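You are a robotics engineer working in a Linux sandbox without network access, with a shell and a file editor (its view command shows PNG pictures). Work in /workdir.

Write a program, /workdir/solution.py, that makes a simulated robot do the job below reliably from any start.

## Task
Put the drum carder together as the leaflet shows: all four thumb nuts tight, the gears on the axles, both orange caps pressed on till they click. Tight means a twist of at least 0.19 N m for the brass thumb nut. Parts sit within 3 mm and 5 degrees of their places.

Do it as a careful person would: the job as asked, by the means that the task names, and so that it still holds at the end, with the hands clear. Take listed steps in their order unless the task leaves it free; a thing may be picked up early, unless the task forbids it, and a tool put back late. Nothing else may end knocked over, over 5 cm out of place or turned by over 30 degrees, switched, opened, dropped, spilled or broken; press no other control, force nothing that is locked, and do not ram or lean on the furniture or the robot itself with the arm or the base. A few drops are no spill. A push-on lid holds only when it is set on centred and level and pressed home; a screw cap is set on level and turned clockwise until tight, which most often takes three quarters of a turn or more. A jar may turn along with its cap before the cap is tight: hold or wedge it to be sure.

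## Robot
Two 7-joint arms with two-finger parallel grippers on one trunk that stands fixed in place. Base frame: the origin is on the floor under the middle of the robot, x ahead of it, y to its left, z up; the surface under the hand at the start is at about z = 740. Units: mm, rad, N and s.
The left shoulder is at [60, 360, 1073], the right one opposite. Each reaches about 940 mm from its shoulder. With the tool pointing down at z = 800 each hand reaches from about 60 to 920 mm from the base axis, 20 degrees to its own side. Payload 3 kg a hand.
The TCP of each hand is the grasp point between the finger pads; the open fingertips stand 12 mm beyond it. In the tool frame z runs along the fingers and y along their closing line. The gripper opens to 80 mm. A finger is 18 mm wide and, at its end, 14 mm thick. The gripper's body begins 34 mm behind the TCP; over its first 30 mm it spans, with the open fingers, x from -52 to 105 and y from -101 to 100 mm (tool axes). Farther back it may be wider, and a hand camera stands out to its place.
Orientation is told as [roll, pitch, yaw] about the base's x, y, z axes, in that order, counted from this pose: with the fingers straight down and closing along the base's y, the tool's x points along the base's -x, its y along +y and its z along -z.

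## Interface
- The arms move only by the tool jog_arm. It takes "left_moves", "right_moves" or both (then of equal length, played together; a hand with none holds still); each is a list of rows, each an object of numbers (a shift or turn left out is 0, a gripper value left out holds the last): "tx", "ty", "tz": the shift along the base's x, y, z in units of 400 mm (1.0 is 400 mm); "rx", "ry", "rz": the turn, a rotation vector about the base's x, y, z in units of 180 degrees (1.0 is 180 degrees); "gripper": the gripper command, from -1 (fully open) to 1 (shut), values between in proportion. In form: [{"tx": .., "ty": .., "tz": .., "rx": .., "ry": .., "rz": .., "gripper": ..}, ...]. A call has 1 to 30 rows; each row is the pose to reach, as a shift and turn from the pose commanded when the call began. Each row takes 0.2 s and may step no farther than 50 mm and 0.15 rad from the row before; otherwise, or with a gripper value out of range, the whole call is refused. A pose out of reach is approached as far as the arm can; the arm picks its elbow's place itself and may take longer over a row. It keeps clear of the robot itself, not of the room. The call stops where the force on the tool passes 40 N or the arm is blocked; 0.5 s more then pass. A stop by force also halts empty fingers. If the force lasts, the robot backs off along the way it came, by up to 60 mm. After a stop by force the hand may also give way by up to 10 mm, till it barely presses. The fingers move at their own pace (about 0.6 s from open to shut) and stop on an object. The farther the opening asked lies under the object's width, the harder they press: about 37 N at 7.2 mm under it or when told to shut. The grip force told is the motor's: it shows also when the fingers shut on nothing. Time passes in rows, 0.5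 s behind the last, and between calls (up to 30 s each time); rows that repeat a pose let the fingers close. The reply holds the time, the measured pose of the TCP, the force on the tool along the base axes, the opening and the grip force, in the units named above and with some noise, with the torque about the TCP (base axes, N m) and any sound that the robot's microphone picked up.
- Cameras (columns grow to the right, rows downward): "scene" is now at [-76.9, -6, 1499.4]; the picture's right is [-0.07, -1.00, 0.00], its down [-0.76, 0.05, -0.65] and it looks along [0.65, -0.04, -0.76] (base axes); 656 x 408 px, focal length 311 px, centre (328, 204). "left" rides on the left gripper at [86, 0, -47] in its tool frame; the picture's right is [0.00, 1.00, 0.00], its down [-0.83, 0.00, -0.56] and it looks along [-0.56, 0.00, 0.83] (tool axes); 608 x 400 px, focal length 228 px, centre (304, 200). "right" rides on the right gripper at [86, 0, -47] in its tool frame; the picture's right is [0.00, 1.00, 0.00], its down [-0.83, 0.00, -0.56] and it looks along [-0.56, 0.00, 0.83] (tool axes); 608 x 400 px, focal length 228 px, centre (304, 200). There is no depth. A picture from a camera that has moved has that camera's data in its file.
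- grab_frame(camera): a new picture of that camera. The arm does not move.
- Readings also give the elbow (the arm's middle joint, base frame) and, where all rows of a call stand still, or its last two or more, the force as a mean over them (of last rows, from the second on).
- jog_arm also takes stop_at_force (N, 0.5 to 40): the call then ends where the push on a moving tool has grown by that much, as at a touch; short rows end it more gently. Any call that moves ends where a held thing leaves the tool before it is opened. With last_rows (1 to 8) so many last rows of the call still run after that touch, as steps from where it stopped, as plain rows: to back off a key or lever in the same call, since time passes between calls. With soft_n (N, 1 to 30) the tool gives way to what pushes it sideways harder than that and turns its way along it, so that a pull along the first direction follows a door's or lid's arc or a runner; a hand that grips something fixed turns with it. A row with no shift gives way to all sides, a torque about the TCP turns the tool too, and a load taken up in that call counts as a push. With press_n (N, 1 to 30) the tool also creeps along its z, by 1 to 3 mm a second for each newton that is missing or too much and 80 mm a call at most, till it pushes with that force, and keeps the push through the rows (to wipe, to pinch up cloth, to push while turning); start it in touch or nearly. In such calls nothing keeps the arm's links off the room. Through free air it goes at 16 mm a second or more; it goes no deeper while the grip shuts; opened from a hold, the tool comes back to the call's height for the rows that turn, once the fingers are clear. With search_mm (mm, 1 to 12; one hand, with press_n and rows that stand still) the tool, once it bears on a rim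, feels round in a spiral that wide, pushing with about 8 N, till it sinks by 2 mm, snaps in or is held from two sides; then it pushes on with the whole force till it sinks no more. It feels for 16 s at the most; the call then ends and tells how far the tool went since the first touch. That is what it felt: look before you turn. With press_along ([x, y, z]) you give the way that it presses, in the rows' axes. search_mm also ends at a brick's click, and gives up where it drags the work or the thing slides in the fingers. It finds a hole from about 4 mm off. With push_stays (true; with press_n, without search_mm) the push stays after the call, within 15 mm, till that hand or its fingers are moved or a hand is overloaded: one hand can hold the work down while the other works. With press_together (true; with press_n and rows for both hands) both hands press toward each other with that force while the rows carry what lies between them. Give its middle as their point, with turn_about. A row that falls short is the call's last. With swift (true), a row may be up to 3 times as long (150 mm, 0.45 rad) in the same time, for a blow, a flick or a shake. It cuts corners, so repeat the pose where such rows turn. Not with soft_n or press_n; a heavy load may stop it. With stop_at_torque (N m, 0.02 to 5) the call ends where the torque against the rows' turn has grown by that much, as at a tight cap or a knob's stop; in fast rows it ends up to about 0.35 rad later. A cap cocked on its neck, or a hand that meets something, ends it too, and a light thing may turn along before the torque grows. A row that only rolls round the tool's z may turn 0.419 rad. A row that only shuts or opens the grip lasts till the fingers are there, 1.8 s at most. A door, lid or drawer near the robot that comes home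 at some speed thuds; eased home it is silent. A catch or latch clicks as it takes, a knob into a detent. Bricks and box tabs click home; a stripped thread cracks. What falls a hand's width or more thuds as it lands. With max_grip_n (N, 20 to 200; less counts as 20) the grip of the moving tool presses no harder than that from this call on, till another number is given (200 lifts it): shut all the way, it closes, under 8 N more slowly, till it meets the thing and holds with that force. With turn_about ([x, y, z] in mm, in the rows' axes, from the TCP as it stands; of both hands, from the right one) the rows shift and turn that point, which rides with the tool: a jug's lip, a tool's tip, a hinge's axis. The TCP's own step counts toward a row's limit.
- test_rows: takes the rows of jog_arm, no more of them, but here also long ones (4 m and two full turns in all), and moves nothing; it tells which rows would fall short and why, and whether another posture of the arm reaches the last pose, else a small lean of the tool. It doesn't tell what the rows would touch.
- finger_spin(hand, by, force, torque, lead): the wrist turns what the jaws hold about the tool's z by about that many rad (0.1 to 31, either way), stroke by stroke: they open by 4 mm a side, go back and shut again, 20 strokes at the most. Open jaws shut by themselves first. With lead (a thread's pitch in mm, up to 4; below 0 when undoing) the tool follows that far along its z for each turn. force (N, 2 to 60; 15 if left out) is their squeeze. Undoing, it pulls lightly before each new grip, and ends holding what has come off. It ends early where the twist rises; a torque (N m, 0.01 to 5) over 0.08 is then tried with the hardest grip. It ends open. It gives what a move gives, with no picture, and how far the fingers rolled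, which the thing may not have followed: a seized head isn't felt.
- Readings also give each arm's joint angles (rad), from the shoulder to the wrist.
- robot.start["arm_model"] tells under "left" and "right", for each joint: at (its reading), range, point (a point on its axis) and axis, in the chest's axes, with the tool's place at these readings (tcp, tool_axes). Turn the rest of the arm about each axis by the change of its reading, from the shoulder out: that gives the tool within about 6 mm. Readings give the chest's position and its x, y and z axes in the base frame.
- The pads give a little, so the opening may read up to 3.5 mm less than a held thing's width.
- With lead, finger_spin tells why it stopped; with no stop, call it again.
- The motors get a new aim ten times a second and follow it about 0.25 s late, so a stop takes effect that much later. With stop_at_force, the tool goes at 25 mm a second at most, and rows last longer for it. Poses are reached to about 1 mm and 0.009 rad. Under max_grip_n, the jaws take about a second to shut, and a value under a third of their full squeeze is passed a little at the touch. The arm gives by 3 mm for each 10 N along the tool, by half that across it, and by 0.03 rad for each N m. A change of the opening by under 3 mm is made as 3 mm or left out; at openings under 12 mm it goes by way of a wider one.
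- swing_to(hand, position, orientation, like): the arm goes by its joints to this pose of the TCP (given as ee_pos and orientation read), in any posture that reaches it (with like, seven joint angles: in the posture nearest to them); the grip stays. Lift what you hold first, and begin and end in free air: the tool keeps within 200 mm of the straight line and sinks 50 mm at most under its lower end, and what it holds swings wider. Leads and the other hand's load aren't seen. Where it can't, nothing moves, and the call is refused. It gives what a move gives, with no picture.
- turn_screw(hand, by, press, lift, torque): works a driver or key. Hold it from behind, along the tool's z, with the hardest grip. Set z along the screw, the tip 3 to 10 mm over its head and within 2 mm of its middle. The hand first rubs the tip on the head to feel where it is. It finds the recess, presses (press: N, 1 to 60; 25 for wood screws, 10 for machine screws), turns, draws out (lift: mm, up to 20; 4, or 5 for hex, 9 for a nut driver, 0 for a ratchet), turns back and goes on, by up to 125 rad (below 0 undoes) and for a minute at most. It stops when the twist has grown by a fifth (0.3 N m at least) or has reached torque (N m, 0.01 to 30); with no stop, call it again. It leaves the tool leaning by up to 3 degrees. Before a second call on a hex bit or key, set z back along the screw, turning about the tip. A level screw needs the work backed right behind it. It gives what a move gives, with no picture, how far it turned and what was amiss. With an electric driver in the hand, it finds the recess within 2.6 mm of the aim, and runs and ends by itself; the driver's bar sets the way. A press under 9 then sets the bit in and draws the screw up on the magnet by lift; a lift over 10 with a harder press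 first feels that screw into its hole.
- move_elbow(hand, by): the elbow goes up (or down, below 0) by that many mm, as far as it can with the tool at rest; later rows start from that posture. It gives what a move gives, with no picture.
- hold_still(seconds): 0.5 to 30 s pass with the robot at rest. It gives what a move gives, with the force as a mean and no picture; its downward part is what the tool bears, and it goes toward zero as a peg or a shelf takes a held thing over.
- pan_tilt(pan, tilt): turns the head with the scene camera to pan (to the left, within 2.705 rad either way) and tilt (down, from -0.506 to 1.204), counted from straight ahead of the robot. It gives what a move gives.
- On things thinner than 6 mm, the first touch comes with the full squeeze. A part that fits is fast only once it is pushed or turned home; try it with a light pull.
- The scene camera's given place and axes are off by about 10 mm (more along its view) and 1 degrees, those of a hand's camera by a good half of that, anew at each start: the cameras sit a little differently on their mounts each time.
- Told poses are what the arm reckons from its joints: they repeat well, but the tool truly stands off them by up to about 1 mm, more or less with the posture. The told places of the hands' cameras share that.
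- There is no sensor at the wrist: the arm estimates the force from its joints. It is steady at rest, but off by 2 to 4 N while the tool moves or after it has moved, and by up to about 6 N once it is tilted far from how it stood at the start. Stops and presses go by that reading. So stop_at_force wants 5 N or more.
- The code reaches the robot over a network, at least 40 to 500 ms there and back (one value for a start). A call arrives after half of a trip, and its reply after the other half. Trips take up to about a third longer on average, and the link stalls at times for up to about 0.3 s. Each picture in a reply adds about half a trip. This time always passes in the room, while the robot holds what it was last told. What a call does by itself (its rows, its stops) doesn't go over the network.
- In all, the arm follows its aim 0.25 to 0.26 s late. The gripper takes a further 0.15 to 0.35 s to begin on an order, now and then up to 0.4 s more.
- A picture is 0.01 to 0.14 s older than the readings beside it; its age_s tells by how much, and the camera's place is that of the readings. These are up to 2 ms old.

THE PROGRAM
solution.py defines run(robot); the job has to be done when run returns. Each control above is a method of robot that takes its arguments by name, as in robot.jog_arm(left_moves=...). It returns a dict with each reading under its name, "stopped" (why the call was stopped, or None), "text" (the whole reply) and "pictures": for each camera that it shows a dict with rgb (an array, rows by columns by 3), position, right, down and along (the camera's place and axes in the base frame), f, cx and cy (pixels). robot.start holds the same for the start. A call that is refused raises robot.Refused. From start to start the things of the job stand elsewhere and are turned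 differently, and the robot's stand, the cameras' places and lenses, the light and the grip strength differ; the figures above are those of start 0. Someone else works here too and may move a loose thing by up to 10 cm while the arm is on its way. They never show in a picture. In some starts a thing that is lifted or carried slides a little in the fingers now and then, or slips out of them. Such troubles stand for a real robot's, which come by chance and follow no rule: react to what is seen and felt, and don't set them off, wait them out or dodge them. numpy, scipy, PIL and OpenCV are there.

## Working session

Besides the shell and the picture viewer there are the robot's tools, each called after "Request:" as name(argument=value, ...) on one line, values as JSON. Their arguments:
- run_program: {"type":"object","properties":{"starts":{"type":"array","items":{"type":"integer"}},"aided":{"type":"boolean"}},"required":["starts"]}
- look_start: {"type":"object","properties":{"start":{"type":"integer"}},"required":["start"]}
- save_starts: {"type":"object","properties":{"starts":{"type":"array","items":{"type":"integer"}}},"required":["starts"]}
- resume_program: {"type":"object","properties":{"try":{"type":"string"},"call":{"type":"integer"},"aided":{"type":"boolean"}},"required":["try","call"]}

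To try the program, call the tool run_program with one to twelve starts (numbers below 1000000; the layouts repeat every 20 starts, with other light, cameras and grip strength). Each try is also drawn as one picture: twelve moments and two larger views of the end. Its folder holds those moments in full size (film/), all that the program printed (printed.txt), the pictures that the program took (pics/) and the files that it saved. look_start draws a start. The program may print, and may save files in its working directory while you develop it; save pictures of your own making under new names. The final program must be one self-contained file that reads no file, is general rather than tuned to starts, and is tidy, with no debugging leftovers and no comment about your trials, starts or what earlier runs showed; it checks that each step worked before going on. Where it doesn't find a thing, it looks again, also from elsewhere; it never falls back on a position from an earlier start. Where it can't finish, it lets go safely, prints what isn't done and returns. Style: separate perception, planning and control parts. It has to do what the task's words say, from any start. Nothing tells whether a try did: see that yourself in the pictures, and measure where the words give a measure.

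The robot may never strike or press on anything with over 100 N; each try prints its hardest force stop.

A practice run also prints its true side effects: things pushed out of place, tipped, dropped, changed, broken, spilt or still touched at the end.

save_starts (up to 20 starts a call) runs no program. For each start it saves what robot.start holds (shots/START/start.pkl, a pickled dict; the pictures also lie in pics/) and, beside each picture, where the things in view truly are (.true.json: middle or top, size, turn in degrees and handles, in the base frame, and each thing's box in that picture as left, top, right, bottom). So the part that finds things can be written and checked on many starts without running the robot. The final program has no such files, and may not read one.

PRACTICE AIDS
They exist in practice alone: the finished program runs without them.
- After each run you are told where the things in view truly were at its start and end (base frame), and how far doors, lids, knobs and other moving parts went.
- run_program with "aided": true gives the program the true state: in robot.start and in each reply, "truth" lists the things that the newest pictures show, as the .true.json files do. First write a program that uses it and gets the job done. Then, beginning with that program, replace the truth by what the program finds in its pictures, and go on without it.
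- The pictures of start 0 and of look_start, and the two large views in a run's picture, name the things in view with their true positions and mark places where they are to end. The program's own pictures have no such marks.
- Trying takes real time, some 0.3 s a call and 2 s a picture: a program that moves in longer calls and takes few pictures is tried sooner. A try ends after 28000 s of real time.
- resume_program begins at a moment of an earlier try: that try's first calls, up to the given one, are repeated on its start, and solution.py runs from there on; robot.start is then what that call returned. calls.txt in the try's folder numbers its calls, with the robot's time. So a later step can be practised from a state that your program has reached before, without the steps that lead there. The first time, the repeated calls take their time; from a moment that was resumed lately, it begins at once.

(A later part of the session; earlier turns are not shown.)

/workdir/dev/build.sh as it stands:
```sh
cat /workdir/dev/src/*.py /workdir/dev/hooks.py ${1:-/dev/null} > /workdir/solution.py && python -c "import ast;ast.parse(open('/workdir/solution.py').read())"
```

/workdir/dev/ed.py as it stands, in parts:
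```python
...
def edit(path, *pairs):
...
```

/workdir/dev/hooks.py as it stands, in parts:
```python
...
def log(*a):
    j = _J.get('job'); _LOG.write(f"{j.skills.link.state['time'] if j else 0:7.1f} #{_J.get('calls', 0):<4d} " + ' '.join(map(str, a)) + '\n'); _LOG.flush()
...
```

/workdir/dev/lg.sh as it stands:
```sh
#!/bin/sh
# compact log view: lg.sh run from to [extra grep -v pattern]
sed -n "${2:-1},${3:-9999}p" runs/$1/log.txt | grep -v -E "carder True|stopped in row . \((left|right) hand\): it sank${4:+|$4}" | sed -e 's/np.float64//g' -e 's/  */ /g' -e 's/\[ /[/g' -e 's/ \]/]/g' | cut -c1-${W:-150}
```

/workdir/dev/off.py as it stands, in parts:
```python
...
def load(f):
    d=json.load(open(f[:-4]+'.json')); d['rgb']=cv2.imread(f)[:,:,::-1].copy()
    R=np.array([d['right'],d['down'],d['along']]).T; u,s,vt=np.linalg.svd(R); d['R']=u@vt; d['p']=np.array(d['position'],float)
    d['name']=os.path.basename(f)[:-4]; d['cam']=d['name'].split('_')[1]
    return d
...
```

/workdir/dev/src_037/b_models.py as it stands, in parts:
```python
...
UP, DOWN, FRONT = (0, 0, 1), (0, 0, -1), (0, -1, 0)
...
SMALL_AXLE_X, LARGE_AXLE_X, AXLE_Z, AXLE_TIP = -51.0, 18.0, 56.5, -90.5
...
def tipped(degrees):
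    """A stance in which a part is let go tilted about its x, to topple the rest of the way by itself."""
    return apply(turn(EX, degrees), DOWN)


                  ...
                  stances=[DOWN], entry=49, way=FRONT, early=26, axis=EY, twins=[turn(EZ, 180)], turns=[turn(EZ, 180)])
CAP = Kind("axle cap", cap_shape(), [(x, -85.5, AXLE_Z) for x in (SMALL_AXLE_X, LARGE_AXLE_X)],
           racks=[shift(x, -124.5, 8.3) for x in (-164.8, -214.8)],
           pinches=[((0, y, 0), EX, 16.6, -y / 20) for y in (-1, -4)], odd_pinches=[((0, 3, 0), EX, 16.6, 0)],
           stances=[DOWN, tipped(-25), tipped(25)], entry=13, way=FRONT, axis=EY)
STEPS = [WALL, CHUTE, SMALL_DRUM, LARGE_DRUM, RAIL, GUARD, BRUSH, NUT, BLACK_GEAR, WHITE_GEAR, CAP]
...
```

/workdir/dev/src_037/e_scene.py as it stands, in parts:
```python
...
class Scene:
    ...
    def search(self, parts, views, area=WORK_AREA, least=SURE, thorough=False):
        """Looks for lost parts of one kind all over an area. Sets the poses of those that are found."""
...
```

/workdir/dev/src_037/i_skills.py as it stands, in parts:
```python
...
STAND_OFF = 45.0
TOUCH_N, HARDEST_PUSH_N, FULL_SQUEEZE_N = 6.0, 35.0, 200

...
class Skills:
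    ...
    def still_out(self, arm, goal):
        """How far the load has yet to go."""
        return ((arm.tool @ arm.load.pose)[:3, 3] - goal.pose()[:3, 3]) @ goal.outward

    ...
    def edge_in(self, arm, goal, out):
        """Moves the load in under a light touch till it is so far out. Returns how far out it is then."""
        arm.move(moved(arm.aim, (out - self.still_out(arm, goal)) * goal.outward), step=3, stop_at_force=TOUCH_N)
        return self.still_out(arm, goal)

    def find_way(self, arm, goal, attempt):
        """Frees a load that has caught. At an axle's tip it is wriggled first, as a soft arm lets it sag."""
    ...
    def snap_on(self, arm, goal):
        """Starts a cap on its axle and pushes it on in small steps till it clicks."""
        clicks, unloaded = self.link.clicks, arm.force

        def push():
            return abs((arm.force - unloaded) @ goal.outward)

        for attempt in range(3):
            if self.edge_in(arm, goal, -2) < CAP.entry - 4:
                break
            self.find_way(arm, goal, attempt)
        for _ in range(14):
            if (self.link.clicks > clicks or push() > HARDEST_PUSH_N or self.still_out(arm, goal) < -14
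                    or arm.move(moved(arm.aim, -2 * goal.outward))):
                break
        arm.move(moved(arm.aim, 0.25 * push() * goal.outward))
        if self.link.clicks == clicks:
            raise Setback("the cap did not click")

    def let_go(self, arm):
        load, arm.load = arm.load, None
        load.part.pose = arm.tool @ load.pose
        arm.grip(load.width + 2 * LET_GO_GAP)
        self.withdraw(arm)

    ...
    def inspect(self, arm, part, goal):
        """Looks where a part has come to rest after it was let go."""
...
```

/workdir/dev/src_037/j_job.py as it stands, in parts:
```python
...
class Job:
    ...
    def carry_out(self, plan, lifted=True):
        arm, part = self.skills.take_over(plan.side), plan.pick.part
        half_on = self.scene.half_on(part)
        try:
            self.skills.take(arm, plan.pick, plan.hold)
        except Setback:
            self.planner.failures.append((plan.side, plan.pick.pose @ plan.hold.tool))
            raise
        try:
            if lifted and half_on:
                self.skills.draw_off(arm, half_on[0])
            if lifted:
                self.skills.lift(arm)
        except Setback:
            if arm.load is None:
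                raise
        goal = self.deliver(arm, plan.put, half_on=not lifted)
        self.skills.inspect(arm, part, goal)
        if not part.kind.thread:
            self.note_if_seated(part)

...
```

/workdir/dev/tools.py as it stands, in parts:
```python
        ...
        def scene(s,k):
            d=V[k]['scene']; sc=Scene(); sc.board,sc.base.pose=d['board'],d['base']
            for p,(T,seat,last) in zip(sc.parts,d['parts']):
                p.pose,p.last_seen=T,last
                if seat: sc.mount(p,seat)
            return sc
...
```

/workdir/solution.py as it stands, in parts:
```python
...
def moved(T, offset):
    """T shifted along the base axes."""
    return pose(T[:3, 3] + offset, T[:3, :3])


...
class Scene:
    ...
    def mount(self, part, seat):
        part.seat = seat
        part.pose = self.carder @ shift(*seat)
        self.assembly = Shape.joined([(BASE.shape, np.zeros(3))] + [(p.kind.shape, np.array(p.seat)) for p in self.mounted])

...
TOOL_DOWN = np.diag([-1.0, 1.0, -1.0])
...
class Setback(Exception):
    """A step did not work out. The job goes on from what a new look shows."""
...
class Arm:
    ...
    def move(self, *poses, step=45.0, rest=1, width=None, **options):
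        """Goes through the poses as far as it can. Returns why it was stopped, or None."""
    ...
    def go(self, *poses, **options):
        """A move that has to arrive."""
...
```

```bash
cd /workdir; W=170 sh dev/lg.sh 037_start518 1 130 "swing_to" | head -70
```

```text
 23.6 #18 calibrate True [-2.7 4.3 1.3] [0. -0.6 -0.] cpu 3
 50.4 #36 calibrate True [-1.5 4.6 -2.3] [-0.3 -0.2 -0.3] cpu 2
 50.4 #36 search feed chute True cpu 15
 50.4 #36 search thumb nut True cpu 37
 50.4 #36 stock True cpu 57 [651.3 -124.4 746.9 0. 0. -108.2] []
 50.4 #36 PLAN thumb nut left pick [29 -155 18] y-30 l[-8 -13] o41 | put [-71 -248 18] y-50 l[-11 -10] short 0.0 bs None SPARE 
 87.5 #41 follow [-0.7 -0.9 -0.8 -0. 0. 0.] r0.90 v 17
 92.5 #44 follow [0.1 -0.1 0.2 -0. 0. -0.] r0.88 v 18
 99.6 #46 grip 25.0 err [0.1 0.3 -0.3 -0.1 0.1 0.1]
 112.0 #58 lined up [0.1 -0. 12. -0.1 0. 0.1] F [-0.6 0. 0.1]
 114.0 #59 letting go [-0.2 -0.4 0.1 -0.1 0. 0.1] F [-0.4 0.7 0.]
 121.1 #67 follow [-0.4 -0.2 -0.2 -0. 0. 0.] r0.87 v 25
 121.1 #67 PLAN thumb nut left pick [83 -147 16] y-70 l[-14 -5] o41 | put [-246 -189 15] y-50 l[-11 -10] short 0.0 bs None SPARE 
 139.6 #74 follow [-0.8 -0.9 -0.7 0. 0. 0.] r0.89 v 27
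 143.6 #76 follow [0.1 -0. 0.2 0. -0. -0.] r0.89 v 28
 152.2 #78 grip 25.0 err [-0.6 0.4 0.2 0.2 0. -0.]
 167.8 #92 lined up [0.2 0.5 12.3 -0.1 -0.1 0.1] F [0.5 0.8 -0.9]
 170.0 #93 letting go [0.2 0.7 -0.3 -0.1 -0.1 -0.] F [-0.3 0. -0.7]
 177.8 #101 follow [0.4 -0.9 -0.3 -0. 0. 0.] r0.89 v 35
 177.8 #101 == side wall
 177.8 #101 PLAN side wall left pick [-222 -8 58] y90 l[-5 0] o30 | put [0 -34 55] y0 l[0 5] short 0.0 bs None seat 
 191.5 #107 follow [0.2 -1.2 -0.8 -0. -0.1 -0.1] r0.88 v 37
 193.3 #109 follow [-0.1 -0. -0.2 0. 0.1 -0.] r0.89 v 38
 198.3 #111 grip 13.8 err [0.1 0.2 0.3 0.1 0.1 0.1]
 201.5 #114 stopped: stopped in row 3 (left hand): the held thing left the tool; the commanded pose is now the measured one
 204.3 #115 hold_still None None [712.4, 87.3, 864.0] [0.39, 0.78, 0.0, 1.44, 0.01, 1.02, 0.07] []
 204.3 #115 !! SETBACK in move : the side wall slipped out of the fingers
 204.3 #115 == side wall
 204.3 #115 FIND AGAIN side wall [712.4 87.3 864.]
 218.8 #125 search side wall True cpu 13
 218.8 #125 found [-233.7 -2. 28.7 -30.4 -36. 86.8] cpu 13
 218.8 #125 == side wall
 218.8 #125 planner cpu 11 False
 218.8 #125 !! SETBACK in advance : no way is found to take the side wall
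 218.8 #125 == side wall
 218.8 #125 FIND AGAIN side wall [722.3 98.3 775.7]
 258.2 #135 search side wall True cpu 14
 258.2 #135 found [-271. -7.9 33.6 -0. -0. 90.] cpu 14
 258.2 #135 == side wall
 258.2 #135 FIND AGAIN side wall [726.9 132.3 781.2]
 287.8 #145 search side wall True cpu 13
 287.8 #145 found [-237.4 -3.2 33.3 -32.9 -32.4 85.9] cpu 13
 287.8 #145 == side wall
 287.8 #145 planner cpu 8 False
 287.8 #145 !! SETBACK in advance : no way is found to take the side wall
 287.8 #145 == side wall
 287.8 #145 FIND AGAIN side wall [728.3 135.5 780.5]
 325.2 #155 search side wall True cpu 13
 325.2 #155 found [-268.6 -7.8 33.6 -3.7 -3.8 89.9] cpu 13
 325.2 #155 == side wall
 325.2 #155 FIND AGAIN side wall [722.4 102.2 780.3]
 353.4 #165 search side wall True cpu 13
 353.4 #165 found [-237.3 -3.2 33.6 -33.4 -33.1 85.5] cpu 13
 353.4 #165 == side wall
 353.4 #165 planner cpu 6 False
 353.4 #165 !! SETBACK in advance : no way is found to take the side wall
 353.4 #165 == side wall
 353.4 #165 FIND AGAIN side wall [727.7 133.2 780.5]
 388.7 #175 search side wall True cpu 14
 388.7 #175 found [-268.4 -7.8 33.7 -3.9 -4. 89.9] cpu 14
 388.7 #175 == side wall
 388.7 #175 FIND AGAIN side wall [722.3 102. 780.5]
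 418.6 #185 search side wall True cpu 13
 418.6 #185 found [-237.3 -3.2 33.5 -33.4 -33.1 85.5] cpu 13
 418.6 #185 == side wall
 418.6 #185 planner cpu 7 False
 418.6 #185 !! SETBACK in advance : no way is found to take the side wall
 418.6 #185 == side wall
 418.6 #185 FIND AGAIN side wall [727.7 133.1 780.6]
 454.2 #195 search side wall True cpu 12
```

```bash
cd /workdir; sed -n 298,308p runs/037_start511/log.txt | cut -c1-330; sed -n 849,856p runs/037_start511/calls.txt | cut -c1-420; for r in 509 515; do grep -n -A7 "REGRIP" runs/037_start$r/log.txt | cut -c1-200 | head -12; done; cat dev/src/f_reach.py
```

```text
 1643.2 #848     STROKE off [ 0.4 -1.6 -0.7] F [-1.  -5.3  1.5] w 25.5 [0.52, 0.57, -0.08, 1.79, 0.06, 0.78, 1.16]
 1661.9 #853     REGRIP off [-0.1  1.4  0.9] F [-0.1  3.   1.1] w 0.0 [0.12, 0.6, 0.36, 1.78, -0.28, 0.8, -1.05] int angles: [0.12, 0.602, 0.363, 1.785, -0.281, 0.803, -1.047]
right_elbow: [297.1, -302.1, 1290.0]
right joints allow a turn about the tool's z of: [3.84, -2.967]
chest position: [0.1, 0.2, 1073.1]
chest axes: [[1.0, 0.0, 0.0], [0.0, 1.0, -0.0001], [0.0, 0.0001, 1.0]]
head pan, tilt: [0.023, 0.866]
 1661.9 #853  !! SETBACK in stroke : the fingers missed the nut
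 1666.1 #856  == thumb nut
 1666.1 #856  SCREW (76.0, 34.0, 93)
 1671.5 #858      swing_to None right [359.9, -394.9, 1120.3] [-0.11, -0.84, 0.0, 2.67, -0.0, 1.31, -0.11] [-0.12, -0.83, 0.0, 2.67, -0.0, 1.31, -0.12]
849 1648.4 s jog_arm
850 1650.9 s jog_arm
851 1655.5 s jog_arm
852 1658.1 s jog_arm
853 1661.9 s jog_arm
854 1663.5 s jog_arm
855 1664.6 s jog_arm
856 1666.1 s jog_arm
343: 1664.6 #880     REGRIP off [-1.5  5.5  1.2] F [-1.   8.   3.3] w 0.0 [-0.02, 0.5, 0.34, 1.95, -0.24, 0.74, -1.18] [-0.016, 0.501, 0.344, 1.946, -0.239, 0.735, -1.182]
344-right_elbow: [279.9, -335.1, 1313.0]
345-right joints allow a turn about the tool's z of: [4.014, -2.793]
346-chest position: [-0.2, 0.2, 1073.1]
347-chest axes: [[1.0, 0.0, 0.0001], [0.0, 1.0, -0.0003], [-0.0001, 0.0003, 1.0]]
348-head pan, tilt: [-0.044, 0.862]
349- 1664.6 #880  !! SETBACK in stroke : the fingers missed the nut
350- 1666.8 #881     off by [5.4 0.5] right [-0.02, 0.5, 0.35, 1.95, -0.24, 0.74, -1.18] [531.93, 0.72, -1.34, 0.0]
--
363: 1719.7 #905     REGRIP off [0.2 1.  0.8] F [-0.2  1.7  2.4] w 0.0 [0.02, 0.46, 0.27, 2.0, -0.18, 0.71, -1.24] angles: [0.021, 0.459, 0.272, 2.002, -0.185, 0.712, -1.239]
364-right_elbow: [270.8, -332.9, 1321.1]
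365-right joints allow a turn about the tool's z of: [4.014, -2.793]
347: 1868.7 #927     REGRIP off [-0.1 -0.1 -0. ] F [-0.5 -1.2  0.7] w 0.0 [0.05, 0.44, 0.36, 2.06, -0.24, 0.69, -1.09] t_joint angles: [0.054, 0.435, 0.358, 2.058, -0.237, 0.688, -1.089]
348-right_elbow: [261.0, -320.0, 1326.8]
349-right joints allow a turn about the tool's z of: [4.014, -2.967]
350-chest position: [0.1, 0.1, 1073.1]
351-chest axes: [[1.0, 0.0, 0.0], [0.0, 1.0, 0.0], [0.0, 0.0, 1.0]]
352-head pan, tilt: [-0.028, 0.908]
353- 1868.7 #927  !! SETBACK in stroke : the fingers missed the nut
354- 1873.4 #930  == thumb nut


# =====================================================================================
# Planning: what an arm can reach, and how it gets there
# =====================================================================================

TOOL_DOWN = np.diag([-1.0, 1.0, -1.0])


def downward(position, yaw=0.0, pitch=0.0):
    """A tool pose with the fingers down. A pitch above zero raises the camera's side."""
    return pose(position) @ turn(EZ, yaw) @ turn(EY, pitch) @ pose(rotation=TOOL_DOWN)


def lean_and_yaw(T):
    """A tool's orientation as a turn about the upright and a lean (rotation vector) after it."""
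    upright = aligned(T, EZ, -EZ)
    return twist_between(upright, T)[3:], heading(-upright[:3, 0])


def paced(start, poses, step, radians=0.14):
    """The way from start through the poses, cut into equal rows of at most step mm and so many radians."""
    poses = [start] + list(poses)
    twists = [twist_between(a, b) for a, b in zip(poses, poses[1:])]
    lengths = [max(np.linalg.norm(t[:3]) / step, np.linalg.norm(t[3:]) / radians, 1e-6) for t in twists]
    marks = np.r_[0, np.cumsum(lengths)]
    rows = []
    for mark in np.linspace(0, marks[-1], int(np.ceil(marks[-1])) + 1)[1:]:
        k = min(np.searchsorted(marks, mark) - 1, len(twists) - 1)
        rows.append(twisted(poses[k], twists[k] * (mark - marks[k]) / lengths[k]))
    return rows


class Reach:
    """An arm's posture for a tool pose, reckoned from its links with the elbow up."""
    SLACK = 32.0

    def __init__(self, model, chest):
        points, axes = apply(chest, model["point"]), np.array(model["axis"]) @ chest[:3, :3].T
        tool = chest @ pose(model["tcp"], nearest_rotation(np.array(model["tool_axes"]).T))
        self.hinges, self.angles, self.tool = list(zip(points, axes)), np.array(model["at"]), tool
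        self.shoulder, elbow, wrist = points[0], points[3], points[4]
        self.upper, self.fore = np.linalg.norm(elbow - self.shoulder), np.linalg.norm(wrist - elbow)
        x, y, z = apply(inverse(tool), wrist)
        self.aside, self.behind = np.hypot(x, y), -z
        self.crook = np.radians(min(angle(axes[4], wrist - elbow), angle(-axes[4], wrist - elbow)))
        self.sense = np.sign(axes[6] @ tool[:3, 2])
        self.roll_zero = model["at"][6] + self.sense * np.arctan2(y, x)
        self.roll_range = np.array(model["range"][6])
        self.longest = self.upper + self.fore - self.SLACK

    def posture(self, poses):
        """The span from shoulder to wrist, the wrist's bend, the last joint's angle and the forearm's twist."""
        poses = np.asarray(poses)
        axis = poses[..., :3, 2]
        heel = poses[..., :3, 3] - self.behind * axis
        forearm, outward = unit(heel - self.shoulder), unit((heel - self.shoulder) * [1, 1, 0])
        for _ in range(4):
            pointer = forearm + 0.3 * outward
            inward = -unit(pointer - axis * (pointer * axis).sum(-1, keepdims=True))
            line = heel + self.aside * inward - self.shoulder
            span, along = np.linalg.norm(line, axis=-1), unit(line)
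            above = unit(EZ - along * along[..., 2:])
            slope = self.crook + np.arccos(np.clip(
                (span ** 2 + self.fore ** 2 - self.upper ** 2) / (2 * span * self.fore), -1, 1))
            forearm = along * np.cos(slope)[..., None] - above * np.sin(slope)[..., None]
        roll = self.roll_zero - self.sense * np.arctan2(
            (inward * poses[..., :3, 1]).sum(-1), (inward * poses[..., :3, 0]).sum(-1))
        middle = self.roll_range.mean()
        bend = np.arctan2(-(forearm * inward).sum(-1), (forearm * axis).sum(-1))
        twist = np.arccos(np.clip((np.cross(axis, inward) * np.cross(EZ, outward)).sum(-1), -1, 1))
        return span, bend, middle + np.radians(wrap(np.degrees(roll - middle))), twist

    def joints(self, T):
        """The joint angles for a tool pose, with the upper arm not twisted."""
        def miss(free):
            arm = np.eye(4)
            for (point, axis), change in zip(self.hinges, np.degrees(np.insert(free, 2, 0) - self.angles)):
                arm = arm @ pose(point) @ turn(axis, change) @ pose(-point)
            return twist_between(arm @ self.tool, T) * [1, 1, 1, 200, 200, 200]

        bearing = np.sign(self.hinges[0][1][2]) * np.radians(heading(T[:3, 3] - self.shoulder))
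        return np.insert(least_squares(miss, [bearing, 0.4, 1.8, 0, *self.posture(T)[1:3]]).x, 2, 0)

    def strain(self, poses):
        """Zero for easy poses, growing toward the arm's limits, and infinite beyond them."""
        span, bend, roll, twist = self.posture(poses)
        spare = np.ptp(self.roll_range) / 2 - np.abs(roll - self.roll_range.mean())
        room = np.stack([(self.longest - span) / 50, (span - 250) / 60, (bend + 0.25) / 0.75,
                         (2.6 - bend) / 0.6, (spare - 0.15) / 0.5, (2.1 - twist) / 0.8], -1)
        return np.where(room.min(-1) < 0, np.inf, np.clip(1 - room, 0, 1) ** 2 @ [1, 1, 4, 1, 1, 4])

    def drawn_in(self, T):
        """The pose, moved level toward the shoulder as far as the arm needs."""
        inward = unit((self.shoulder - T[:3, 3]) * [1, 1, 0])
        for _ in range(40):
            if self.posture(T)[0] < self.longest - 3:
                break
            T = moved(T, 4 * inward)
        return T

    def sweep(self, start, end):
        """Poses along the straight way, turning in the sense that the last joint allows."""
        (lean0, yaw0), (lean1, yaw1) = lean_and_yaw(start), lean_and_yaw(end)
        bearings = [heading(T[:3, 3] - self.shoulder) for T in (start, end)]
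        rolled = np.degrees(self.posture(end)[2] - self.posture(start)[2])
        expected = wrap(bearings[1] - bearings[0]) - self.sense * rolled
        turned = expected + wrap(yaw1 - yaw0 - expected)
        count = int(max(1, gap(start, end)[0] / 30, abs(turned) / 12, np.linalg.norm(lean1 - lean0) / 0.2) + 0.99)
        return [twisted(downward(start[:3, 3] + t * (end[:3, 3] - start[:3, 3]), yaw0 + t * turned),
                        np.r_[0, 0, 0, lean0 + t * (lean1 - lean0)])
                for t in np.arange(1, count + 1) / count]
```

```bash
cd /workdir; cat > /tmp/scr.py <<'EOF'
import sys,re,pickle,numpy as np
np.set_printoptions(precision=0,suppress=True)
for r in sys.argv[1:]:
    V=[];f=open(f'runs/{r}/views.pkl','rb')
    while 1:
        try: V.append(pickle.load(f))
        except Exception: break
    L=open(f'runs/{r}/log.txt').read().split('\n')
    out=[]
    for i,l in enumerate(L):
        if 'SCREW' in l:
            c=int(re.search(r'#(\d+)',l)[1]); vs=[v for v in V if v['call']>c][:3]; v=vs[-1]
            nxt=next((j for j in range(i+1,len(L)) if '==' in L[j]),len(L))
            bad=any('missed the nut' in x for x in L[i:nxt])
            T=np.array(v['told']); 
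            out.append(f"{l.split('SCREW')[1].replace('.0','').replace(', 93','').replace(' ','')} {v['side'][0]} {T[:3,3]} {'BAD' if bad else ''}")
    print(r[4:],' | '.join(out))
EOF
python3 /tmp/scr.py $(ls runs | grep -E "037|035"); sed -n 868,882p runs/037_start509/calls.txt | awk '{print $1,$2}' | tr '\n' ';'; echo; sed -n 893,907p runs/037_start509/calls.txt | awk '{print $1,$2}' | tr '\n' ';'; echo; sed -n 915,929p runs/037_start515/calls.txt | awk '{print $1,$2}' | tr '\n' ';'; echo;  sed -n 838,855p runs/037_start511/calls.txt | awk '{print $1,$2}' | tr '\n' ';'; echo; sed -n 325,370p runs/037_start509/log.txt | grep -v -E "^(right|chest|head)" | sed -e 's/  */ /g' -e 's/\[ /[/g' | cut -c1-150
```

```text
start400 (-76,-34) l [622.  33. 967.]  | (-76,34) r [ 709. -154.  966.]  | (76,34) r [ 669. -300.  966.]  | (76,-34) r [ 556. -280.  966.] 
start402 (-76,-34) r [503. -52. 964.]  | (76,-34) l [ 597. -102.  966.]  | (-76,34) r [582. -93. 965.]  | (-76,34) l [576.  11. 966.]  | (76,34) r [ 569. -262.  966.] 
start403 (-76,-34) l [642. 226. 966.]  | (76,-34) l [548.  71. 966.]  | (-76,34) l [728. 200. 967.]  | (76,34) l [597.  40. 967.] 
start404 (-76,-34) r [623.  13. 965.]  | (-76,34) l [577. 115. 966.]  | (76,-34) l [498.  21. 966.]  | (76,34) r [ 525. -115.  966.] 
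start405 (-76,-34) r [521. -67. 967.]  | (-76,-34) r [508. -50. 966.]  | (-76,34) l [653.  55. 965.]  | (76,-34) r [ 477. -212.  966.]  | (76,34) r [ 577. -257.  965.]  | (76,34) r [ 621. -258.  965.] 
start406 (76,-34) r [ 677. -184.  966.]  | (76,34) r [ 625. -167.  965.]  | (-76,-34) l [691. 126. 966.]  | (-76,34) l [797.  89. 966.] 
start407 (-76,-34) r [573. -70. 965.]  | (-76,34) r [627. -71. 965.]  | (76,-34) r [ 525. -213.  965.]  | (76,34) r [ 579. -216.  965.] 
start410 (-76,-34) r [523. -17. 965.]  | (-76,34) r [587. -38. 966.]  | (-76,34) r [575. -18. 965.]  | (76,-34) r [ 468. -155.  965.]  | (76,34) l [627. -44. 966.] 
start416 (-76,-34) r [514. -72. 965.]  | (-76,34) r [ 665. -108.  965.]  | (76,-34) l [599. -93. 965.]  | (76,34) r [ 581. -256.  965.] 
start417 (-76,-34) r [607. -53. 964.]  | (76,-34) r [ 572. -214.  965.]  | (-76,34) r [ 701. -105.  966.]  | (76,34) r [ 622. -217.  965.] BAD | (76,34) r [ 755. -243.  964.]  | (76,34) r [ 612. -270.  965.] 
start501 (-76,-34) r [574. -20. 966.]  | (76,-34) l [616. -24. 965.]  | (76,34) r [ 576. -166.  965.]  | (76,34) r [ 711. -193.  964.]  | (-76,34) l [729.  97. 966.] 
start508 (-76,-34) r [ 580. -150.  966.]  | (-76,34) r [ 688. -160.  965.]  | (76,-34) r [ 495. -279.  965.]  | (76,34) r [ 602. -312.  966.] 
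start509 (-76,-34) r [558. -47. 965.]  | (76,-34) r [ 620. -229.  966.]  | (-76,34) r [ 714. -116.  966.]  | (76,34) r [ 571. -210.  966.] BAD | (76,34) r [ 707. -239.  964.]  | (76,34) r [ 564. -228.  965.] BAD | (76,34) r [ 564. -228.  965.]  | (76,34) r [ 520. -234.  966.] 
start511 (76,-34) l [517.  -9. 967.]  | (-76,-34) l [564. 134. 966.]  | (-76,-34) r [572.  31. 965.]  | (-76,34) l [628. 114. 966.]  | (76,34) r [ 574. -116.  965.] BAD | (76,34) l [596. -13. 966.]  | (76,34) l [568. -22. 966.] 
start512 (-76,-34) r [523. -17. 965.]  | (-76,34) r [574. -20. 966.]  | (76,-34) l [501. -25. 966.]  | (76,34) r [ 619. -209.  965.] 
start513 (76,-34) r [ 573. -163.  966.]  | (76,34) r [ 674. -206.  966.]  | (-76,-34) l [686. 126. 966.]  | (-76,34) l [709.  97. 966.] 
start514 (-76,-34) l [632.  24. 966.]  | (76,34) r [ 673. -309.  966.]  | (-76,34) r [ 653. -151.  965.]  | (76,-34) r [ 564. -286.  965.] 
start515 (-76,-34) l [515.  86. 966.]  | (-76,34) l [580.  66. 965.]  | (76,-34) l [604. -48. 965.]  | (76,34) r [ 526. -163.  966.] BAD | (76,34) l [632. -46. 965.]  | (76,34) r [ 574. -233.  965.] 
start518 
start519 (-76,-34) l [528. 152. 967.]  | (76,-34) r [ 576. -134.  965.]  | (-76,34) l [694. 143. 966.]  | (76,34) l [628.   8. 965.] 
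868 1624.7;869 1627.3;870 1631.2;871 1633.8;872 1637.7;873 1640.3;874 1644.4;875 1647.0;876 1650.9;877 1653.4;878 1657.4;879 1660.0;880 1664.6;881 1666.8;882 1667.9;
893 1685.0;894 1686.6;895 1686.8;896 1688.3;897 1688.5;898 1694.9;899 1698.2;900 1700.8;901 1705.3;902 1707.8;903 1712.4;904 1715.0;905 1719.7;906 1721.5;907 1722.8;
915 1828.2;916 1830.8;917 1835.1;918 1837.7;919 1841.6;920 1844.2;921 1848.4;922 1851.1;923 1855.3;924 1858.0;925 1862.4;926 1865.1;927 1868.7;928 1870.5;929 1872.0;
838 1610.0;839 1614.1;840 1617.1;841 1621.1;842 1623.7;843 1627.5;844 1630.1;845 1634.2;846 1636.8;847 1640.7;848 1643.2;849 1648.4;850 1650.9;851 1655.5;852 1658.1;853 1661.9;854 1663.5;855 1664.6;
 1507.3 #811 swing_to None left [492.2, 190.8, 990.3] [0.25, -0.01, 0.09, 2.26, 0.11, 1.13, -2.82] [0.34, -0.01, 0.0, 2.27, 0.1, 1.13, -2.82]
 1510.9 #815 follow [-0.2 0.1 -0.3 0. -0. -0. ] r0.86 v 212
 1515.1 #817 follow [-0.1 0.1 -0.1 -0. -0. -0. ] r0.88 v 213
 1522.8 #819 grip 25.1 err [0. -0.2 -0.5 0. 0. 0.1]
 1533.8 #827 carder True [1.6 -0.7 0.9 -0.2] s0.77 v 216 
 1535.7 #829 carder True [0. 0.2 0.1 -0. ] s0.75 v 217 
 1539.7 #832 lined up [0.1 -0.4 10.7 -0.3 -0. 0.1] F [-0.6 1.2 -1.4]
 1541.8 #833 letting go [0.2 0.3 -1.2 -0.2 -0.1 0.1] F [0.4 2.1 -1.8]
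 1549.6 #841 carder True [0.1 -0.4 0.1 -0.1] s0.81 v 220 
 1549.6 #841 trace 2 r0.89 [75.9 33.5 99.1 0.1 -3.4 160. ] v 220
 1549.6 #841 == thumb nut
 1549.6 #841 SCREW (76.0, 34.0, 93)
 1555.8 #843 swing_to None left [359.9, 394.5, 1119.8] [-0.11, -0.83, -0.0, 2.67, -0.0, 1.31, -0.11] [-0.12, -0.83, 0.0, 2.67, 0.0, 1.31, -0.12]
 1558.7 #844 swing_to None right [667.5, -215.1, 989.9] [0.24, 0.31, -0.01, 1.87, 0.0, 0.97, -0.2] [0.23, 0.31, 0.0, 1.87, 0.0, 0.96, -0.2]
 1563.5 #850 carder True [-1. 1.2 -0.4 0.3] s0.82 v 223 
 1563.5 #850 trace 1 r0.70 [76.6 33.3 99.3 2.8 -0.7 160. ] v 223
 1563.5 #850 follow [-0.5 -0.5 0.2 2.7 0.7 0.1] r0.70 v 223
 1579.9 #855 STROKE off [-1.6 0.1 -1.1] F [-3.6 -0.9 1.9] w 25.4 [0.45, 0.47, -0.15, 1.96, 0.1, 0.73, 1.0]
 1664.6 #880 REGRIP off [-1.5 5.5 1.2] F [-1. 8. 3.3] w 0.0 [-0.02, 0.5, 0.34, 1.95, -0.24, 0.74, -1.18] [-0.016, 0.501, 0.344, 1.946, -0.239, 0.735, 
 1664.6 #880 !! SETBACK in stroke : the fingers missed the nut
 1666.8 #881 off by [5.4 0.5] right [-0.02, 0.5, 0.35, 1.95, -0.24, 0.74, -1.18] [531.93, 0.72, -1.34, 0.0]
 1669.2 #883 == thumb nut
 1669.2 #883 SCREW (76.0, 34.0, 93)
 1675.2 #889 carder True [19.1 -4.2 -0.4 0.1] s0.83 v 226 
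 1675.2 #889 !! SETBACK in screw_down : the carder was moved
 1675.2 #889 == thumb nut
 1675.2 #889 SCREW (76.0, 34.0, 93)
 1683.3 #891 swing_to None right [621.2, -150.0, 990.0] [0.31, 0.24, 0.05, 1.98, -0.01, 0.93, -0.08] [0.36, 0.24, 0.0, 1.97, 0.0, 0.93, -0.09]
 1688.3 #897 carder True [0.3 1. 0.2 -0. ] s0.82 v 229 
 1688.3 #897 trace 1 r0.36 [76.6 33.2 101.3 3.4 -2.2 160. ] v 229
 1688.3 #897 search thumb nut True cpu 3
 1688.3 #897 follow [-0.1 -0.1 -5.4 -1.5 1.2 0. ] r0.71 v 229
 1715.0 #904 STROKE off [-0.2 -2.9 -0.2] F [-1.9 -7.8 2.1] w 25.0 [0.43, 0.44, -0.16, 2.01, 0.1, 0.69, 0.98]
 1719.7 #905 REGRIP off [0.2 1. 0.8] F [-0.2 1.7 2.4] w 0.0 [0.02, 0.46, 0.27, 2.0, -0.18, 0.71, -1.24] angles: [0.021, 0.459, 0.272, 2.002, -0.185, 0
 1719.7 #905 !! SETBACK in stroke : the fingers missed the nut
 1724.2 #908 == thumb nut
```

```bash
cd /workdir/dev; python3 - <<'EOF'
exec(open('/workdir/dev/ed.py').read())
edit('src/b_models.py', '[(x, -85.5, AXLE_Z) for x', '[(x, -87.3, AXLE_Z) for x', 'tipped(25)], entry=13, way=FRONT', 'tipped(25)], entry=11.2, way=FRONT')
edit('src/i_skills.py', '''        clicks, unloaded = self.link.clicks, arm.force

        def push():
            return abs((arm.force - unloaded) @ goal.outward)

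        for attempt in range(3):
            if self.edge_in(arm, goal, -2) < CAP.entry - 4:
                break
            self.find_way(arm, goal, attempt)
        for _ in range(14):
            if (self.link.clicks > clicks or push() > HARDEST_PUSH_N or self.still_out(arm, goal) < -14
                    or arm.move(moved(arm.aim, -2 * goal.outward))):
                break
        arm.move(moved(arm.aim, 0.25 * push() * goal.outward))
        if self.link.clicks == clicks:
            raise Setback("the cap did not click")
''', '''        clicks, unloaded = self.link.clicks, arm.force

        def push():
            return (arm.force - unloaded) @ goal.outward

        for attempt in range(3):
            if self.edge_in(arm, goal, -3) < CAP.entry - 4 or self.link.clicks > clicks:
                break
            self.find_way(arm, goal, attempt)
        for _ in range(14):
            if (self.link.clicks > clicks or push() > HARDEST_PUSH_N or self.still_out(arm, goal) < -15
                    or arm.move(moved(arm.aim, -2 * goal.outward))):
                break
        arm.move(moved(arm.aim, 0.25 * push() * goal.outward))
        if self.link.clicks > clicks:
            return
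        for _ in range(7):
            arm.move(moved(arm.aim, 2 * goal.outward))
            if push() < -LIGHT_PULL_N:
                return arm.go(moved(arm.aim, -1.5 * goal.outward))
        raise Setback("the cap did not click")
''', '"""Starts a cap on its axle and pushes it on in small steps till it clicks."""',
'"""Starts a cap on its axle and pushes it on in small steps till it clicks. If no click is heard, a light pull tells."""',
'TOUCH_N, HARDEST_PUSH_N, FULL_SQUEEZE_N = 6.0, 35.0, 200', 'TOUCH_N, LIGHT_PULL_N, HARDEST_PUSH_N, FULL_SQUEEZE_N = 6.0, 8.0, 35.0, 200')
edit('src/j_job.py', '''        self.skills.inspect(arm, part, goal)
        if not part.kind.thread:
''', '''        if part.kind is CAP and goal.seat:
            return self.scene.mount(part, goal.seat)
        self.skills.inspect(arm, part, goal)
        if not part.kind.thread:
''')
EOF
cat > x_jump.py <<'EOF'

def run(robot):
    st = robot.start
    print(st['text'][:900])
    R = Rotation.from_euler("xyz", st["right_orientation"]).as_matrix() @ TOOL_DOWN
    z = R[:, 2]
    def rows(a, n, g):
        return [dict(zip(("rx", "ry", "rz"), map(float, z * a * (k + 1) / n / np.pi)), **({} if g is None else dict(gripper=g))) for k in range(n)]
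    for k in range(6):
        r = rows(-np.radians(138), 7, 0.175)
        st = robot.jog_arm(right_moves=[dict(gripper=0.175)] + r + [r[-1], dict(r[-1], gripper=1)], max_grip_n=20)
        print('regrip', st['time'], st['right_joint angles'], st['right_ee_pos'], st['right_width'], st['right_elbow'])
        if st['right_width'] < 10:
            print(st['text']); break
        st = robot.jog_arm(right_moves=rows(np.radians(138), 9, None), stop_at_torque=0.75)
        print('twist', st['time'], st['right_joint angles'], st['right_ee_pos'], st['right_width'], st['stopped'])
EOF
cd /workdir; sh dev/build.sh dev/x_jump.py || cat dev/build.sh; tail -5 solution.py; head -3 runs/037_start515/calls.txt; grep -n -E "^(92[4-8]) " runs/037_start515/calls.txt
```

```text
        print('regrip', st['time'], st['right_joint angles'], st['right_ee_pos'], st['right_width'], st['right_elbow'])
        if st['right_width'] < 10:
            print(st['text']); break
        st = robot.jog_arm(right_moves=rows(np.radians(138), 9, None), stop_at_torque=0.75)
        print('twist', st['time'], st['right_joint angles'], st['right_ee_pos'], st['right_width'], st['stopped'])
1 2.0 s swing_to
2 3.2 s jog_arm
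3 5.5 s swing_to
924:924 1858.0 s jog_arm
925:925 1862.4 s jog_arm
926:926 1865.1 s jog_arm
927:927 1868.7 s jog_arm
928:928 1870.5 s jog_arm
```

Request:
resume_program(try="037_start515", call=926)

```text
start 515: the program ran to its end; ended at 1869 s after 1 calls; force stops 0; side effects: none; picture: runs/038_start515/film.png
truly, at the start (base frame, mm): carder side wall middle [677.0, 232.0, 781.0], turned -18.0 degrees; green bearing rail middle [648.0, 146.0, 761.0], turned -18.0 degrees; carder side wall middle [662.0, 188.0, 781.0], turned -18.0 degrees; green bearing rail middle [636.0, 108.0, 761.0], turned -18.0 degrees; carder feed chute middle [491.0, 277.0, 769.0], turned -108.0 degrees; large carding drum middle [539.0, -249.0, 797.0], turned -108.0 degrees; small carding drum middle [355.0, -220.0, 777.0], turned -108.0 degrees; packer brush bar middle [450.0, 152.0, 759.0], turned -108.0 degrees; red drum guard middle [466.0, 204.0, 759.0], turned -108.0 degrees; large white gear middle [390.0, -31.0, 799.0], turned -108.0 degrees; black crank gear middle [345.0, -122.0, 787.0], turned -108.0 degrees; brass thumb nut middle [345.0, 181.0, 747.0], turned 2.0 degrees; brass thumb nut middle [354.0, 103.0, 754.0], turned 172.0 degrees; brass thumb nut middle [381.0, 270.0, 747.0], turned 113.0 degrees; brass thumb nut middle [434.0, -134.0, 754.0], turned 137.0 degrees; orange axle cap middle [549.0, 218.0, 755.0], turned -108.0 degrees
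truly, at the end (base frame, mm): carder side wall middle [554.0, -46.0, 799.0], turned -119.0 degrees; green bearing rail middle [554.0, -47.0, 836.0], turned -119.0 degrees; carder side wall middle [614.0, -79.0, 799.0], turned -119.0 degrees; green bearing rail middle [614.0, -79.0, 836.0], turned -119.0 degrees; carder feed chute middle [628.0, 19.0, 790.0], turned -119.0 degrees; large carding drum middle [554.0, -67.0, 824.0], turned -119.0 degrees; small carding drum middle [588.0, -6.0, 824.0], turned -119.0 degrees; packer brush bar middle [549.0, -126.0, 848.0], turned -119.0 degrees; red drum guard middle [615.0, -5.0, 848.0], turned -119.0 degrees; large white gear middle [390.0, -32.0, 799.0], turned -108.0 degrees; black crank gear middle [344.0, -122.0, 787.0], turned -108.0 degrees; brass thumb nut middle [517.0, -113.0, 860.0], turned 14.0 degrees; brass thumb nut middle [590.0, 21.0, 860.0], turned -118.0 degrees; brass thumb nut middle [577.0, -145.0, 861.0], turned 93.0 degrees; brass thumb nut middle [650.0, -12.0, 860.0], turned 54.0 degrees; orange axle cap middle [548.0, 218.0, 755.0], turned -108.0 degrees
time: 1865.1
left_ee_pos: [359.9, 394.7, 1120.0]
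left_orientation: [0.002, -0.001, 0.0]
left_force: [0.4, -1.9, 0.1]
left_torque: [0.4, 0.28, 0.07]
left_width: 32.8
left_grasp_force: 0.1
left_joint angles: [-0.113, -0.834, -0.002, 2.667, -0.002, 1.307, -0.113]
left_elbow: [-118.0, 340.1, 1346.0]
right_ee_pos: [604.3, -128.0, 873.4]
right_orientation: [0.0, 0.002, -0.761]
right_force: [-0.3, -3.3, 1.0]
right_torque: [0.2, 0.07, -0.25]
right_width: 24.6
right_grasp_force: 21.3
right_joint angles: [0.452, 0.408, -0.051, 2.065, 0.035, 0.67, 1.14]
right_elbow: [243.1, -275.9, 1329.9]
right joints allow a turn about the tool's z of: [1.571, -5.411]
chest position: [0.1, -0.0, 1073.1]
chest axes: [[1.0, 0.0, 0.0], [0.0, 1.0, 0.0001], [0.0, -0.0001, 1.0]]
head pan, tilt: [-0.028, 0.908]
regrip 1868.7 [0.051, 0.435, 0.361, 2.059, -0.236, 0.684, -1.093] [603.9, -126.3, 873.6] 0.0 [260.8, -321.1, 1326.9]
time: 1868.7
left_ee_pos: [360.0, 394.7, 1120.0]
left_orientation: [0.0, -0.001, 0.0]
left_force: [-0.1, -1.8, 0.0]
left_mean force: [-0.1, -1.67, 0.03]
left_torque: [0.39, 0.07, 0.08]
left_width: 32.8
left_grasp_force: 0.0
left_joint angles: [-0.113, -0.834, -0.002, 2.667, -0.002, 1.307, -0.113]
left_elbow: [-118.0, 340.1, 1346.0]
right_ee_pos: [603.9, -126.3, 873.6]
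right_orientation: [-0.002, -0.002, 1.658]
right_force: [-0.6, -0.9, 1.1]
right_mean force: [-1.28, 2.37, 1.35]
right_torque: [0.03, -0.08, -0.28]
right_width: 0.0
right_grasp_force: 15.9
right_joint angles: [0.051, 0.435, 0.361, 2.059, -0.236, 0.684, -1.093]
right_elbow: [260.8, -321.1, 1326.9]
right joints allow a turn about the tool's z of: [4.014, -2.967]
chest position: [0.1, 0.1, 1073.1]
chest axes: [[1.0, 0.0, 0.0], [0.0, 1.0, 0.0], [0.0, 0.0, 1.0]]
head pan, tilt: [-0.028, 0.908]
```

```bash
cd /workdir; ls runs | tail -2; cat runs/$(ls runs | tail -1)/printed.txt | cut -c1-260
```

```text
037_start519
038_start515
time: 1865.1
left_ee_pos: [359.9, 394.7, 1120.0]
left_orientation: [0.002, -0.001, 0.0]
left_force: [0.4, -1.9, 0.1]
left_torque: [0.4, 0.28, 0.07]
left_width: 32.8
left_grasp_force: 0.1
left_joint angles: [-0.113, -0.834, -0.002, 2.667, -0.002, 1.307, -0.113]
left_elbow: [-118.0, 340.1, 1346.0]
right_ee_pos: [604.3, -128.0, 873.4]
right_orientation: [0.0, 0.002, -0.761]
right_force: [-0.3, -3.3, 1.0]
right_torque: [0.2, 0.07, -0.25]
right_width: 24.6
right_grasp_force: 21.3
right_joint angles: [0.452, 0.408, -0.051, 2.065, 0.035, 0.67, 1.14]
right_elbow: [243.1, -275.9, 1329.9]
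right joints allow a turn about the tool's z of: [1.571, -5.411]
chest position: [0.1, -0.0, 1073.1]
chest axes: [[1.0, 0.0, 0.0], [0.0, 1.0, 0.0001], [0.0, -0.0001, 1.0]]
head pan, tilt: [-0.028, 0.908]
regrip 1868.7 [0.051, 0.435, 0.361, 2.059, -0.236, 0.684, -1.093] [603.9, -126.3, 873.6] 0.0 [260.8, -321.1, 1326.9]
time: 1868.7
left_ee_pos: [360.0, 394.7, 1120.0]
left_orientation: [0.0, -0.001, 0.0]
left_force: [-0.1, -1.8, 0.0]
left_mean force: [-0.1, -1.67, 0.03]
left_torque: [0.39, 0.07, 0.08]
left_width: 32.8
left_grasp_force: 0.0
left_joint angles: [-0.113, -0.834, -0.002, 2.667, -0.002, 1.307, -0.113]
left_elbow: [-118.0, 340.1, 1346.0]
right_ee_pos: [603.9, -126.3, 873.6]
right_orientation: [-0.002, -0.002, 1.658]
right_force: [-0.6, -0.9, 1.1]
right_mean force: [-1.28, 2.37, 1.35]
right_torque: [0.03, -0.08, -0.28]
right_width: 0.0
right_grasp_force: 15.9
right_joint angles: [0.051, 0.435, 0.361, 2.059, -0.236, 0.684, -1.093]
right_elbow: [260.8, -321.1, 1326.9]
right joints allow a turn about the tool's z of: [4.014, -2.967]
chest position: [0.1, 0.1, 1073.1]
chest axes: [[1.0, 0.0, 0.0], [0.0, 1.0, 0.0], [0.0, 0.0, 1.0]]
head pan, tilt: [-0.028, 0.908]
```

```bash
cd /workdir/dev; cat > x_jump.py <<'EOF'

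def run(robot):
    st = robot.start
    R = Rotation.from_euler("xyz", st["right_orientation"]).as_matrix() @ TOOL_DOWN
    z = R[:, 2]
    def rows(a, n, g):
        return [dict(zip(("rx", "ry", "rz"), map(float, z * a * (k + 1) / n / np.pi)), **({} if g is None else dict(gripper=g))) for k in range(n)]
    for name in ('soft', 'small', 'plain'):
        r = rows(-np.radians(138), 17 if name == 'small' else 7, 0.175)
        st = robot.jog_arm(right_moves=[dict(gripper=0.175)] + r + [r[-1], dict(r[-1], gripper=1)], max_grip_n=20, **(dict(soft_n=30) if name == 'soft' else {}))
        print(name, st['time'], st['right_joint angles'], st['right_ee_pos'], st['right_orientation'], st['right_width'], st['stopped'])
        if st['right_width'] < 10:
            break
        st = robot.jog_arm(right_moves=rows(np.radians(138), 9, None), stop_at_torque=0.75)
        print('twist', st['time'], st['right_joint angles'], st['right_ee_pos'], st['right_orientation'], st['right_width'], st['stopped'])
EOF
cd /workdir; sh dev/build.sh dev/x_jump.py
```

```text
(no output)
```

Request:
resume_program(try="037_start515", call=926)

```text
start 515: the program ran to its end; ended at 1887 s after 6 calls; force stops 0; side effects: dc nut2 is still touched; picture: runs/039_start515/film.png
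truly, at the start (base frame, mm): carder side wall middle [677.0, 232.0, 781.0], turned -18.0 degrees; green bearing rail middle [648.0, 146.0, 761.0], turned -18.0 degrees; carder side wall middle [662.0, 188.0, 781.0], turned -18.0 degrees; green bearing rail middle [636.0, 108.0, 761.0], turned -18.0 degrees; carder feed chute middle [491.0, 277.0, 769.0], turned -108.0 degrees; large carding drum middle [539.0, -249.0, 797.0], turned -108.0 degrees; small carding drum middle [355.0, -220.0, 777.0], turned -108.0 degrees; packer brush bar middle [450.0, 152.0, 759.0], turned -108.0 degrees; red drum guard middle [466.0, 204.0, 759.0], turned -108.0 degrees; large white gear middle [390.0, -31.0, 799.0], turned -108.0 degrees; black crank gear middle [345.0, -122.0, 787.0], turned -108.0 degrees; brass thumb nut middle [345.0, 181.0, 747.0], turned 2.0 degrees; brass thumb nut middle [354.0, 103.0, 754.0], turned 172.0 degrees; brass thumb nut middle [381.0, 270.0, 747.0], turned 113.0 degrees; brass thumb nut middle [434.0, -134.0, 754.0], turned 137.0 degrees; orange axle cap middle [549.0, 218.0, 755.0], turned -108.0 degrees
truly, at the end (base frame, mm): carder side wall middle [564.0, -33.0, 799.0], turned -109.0 degrees; green bearing rail middle [564.0, -34.0, 836.0], turned -109.0 degrees; carder side wall middle [629.0, -55.0, 799.0], turned -109.0 degrees; green bearing rail middle [628.0, -56.0, 836.0], turned -109.0 degrees; carder feed chute middle [626.0, 43.0, 790.0], turned -109.0 degrees; large carding drum middle [568.0, -53.0, 824.0], turned -109.0 degrees; small carding drum middle [592.0, 12.0, 824.0], turned -109.0 degrees; packer brush bar middle [572.0, -112.0, 848.0], turned -109.0 degrees; red drum guard middle [618.0, 18.0, 848.0],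 turned -109.0 degrees; large white gear middle [390.0, -32.0, 799.0], turned -108.0 degrees; black crank gear middle [345.0, -122.0, 787.0], turned -108.0 degrees; brass thumb nut middle [539.0, -105.0, 860.0], turned 24.0 degrees; brass thumb nut middle [588.0, 39.0, 860.0], turned -108.0 degrees; brass thumb nut middle [603.0, -127.0, 860.0], turned -98.0 degrees; brass thumb nut middle [653.0, 17.0, 860.0], turned 63.0 degrees; orange axle cap middle [549.0, 218.0, 755.0], turned -108.0 degrees
soft 1869.0 [0.054, 0.436, 0.358, 2.059, -0.237, 0.688, -1.086] [603.4, -126.5, 872.7] [0.002, 0.002, 1.651] 25.3 None
twist 1871.6 [0.452, 0.41, -0.051, 2.063, 0.033, 0.674, 1.145] [604.3, -128.1, 872.6] [-0.003, 0.002, -0.764] 25.3 None
small 1877.7 [0.051, 0.433, 0.361, 2.063, -0.239, 0.681, -1.086] [603.6, -126.8, 873.7] [-0.004, 0.0, 1.653] 25.0 None
twist 1880.4 [0.45, 0.408, -0.047, 2.061, 0.031, 0.677, 1.141] [604.1, -127.8, 873.5] [-0.005, 0.004, -0.76] 25.3 None
plain 1884.5 [0.047, 0.436, 0.363, 2.063, -0.237, 0.681, -1.089] [603.8, -126.7, 873.0] [-0.002, -0.002, 1.654] 24.8 None
twist 1887.1 [0.45, 0.408, -0.049, 2.065, 0.031, 0.672, 1.14] [604.0, -128.1, 872.9] [-0.002, 0.002, -0.758] 25.3 None
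```

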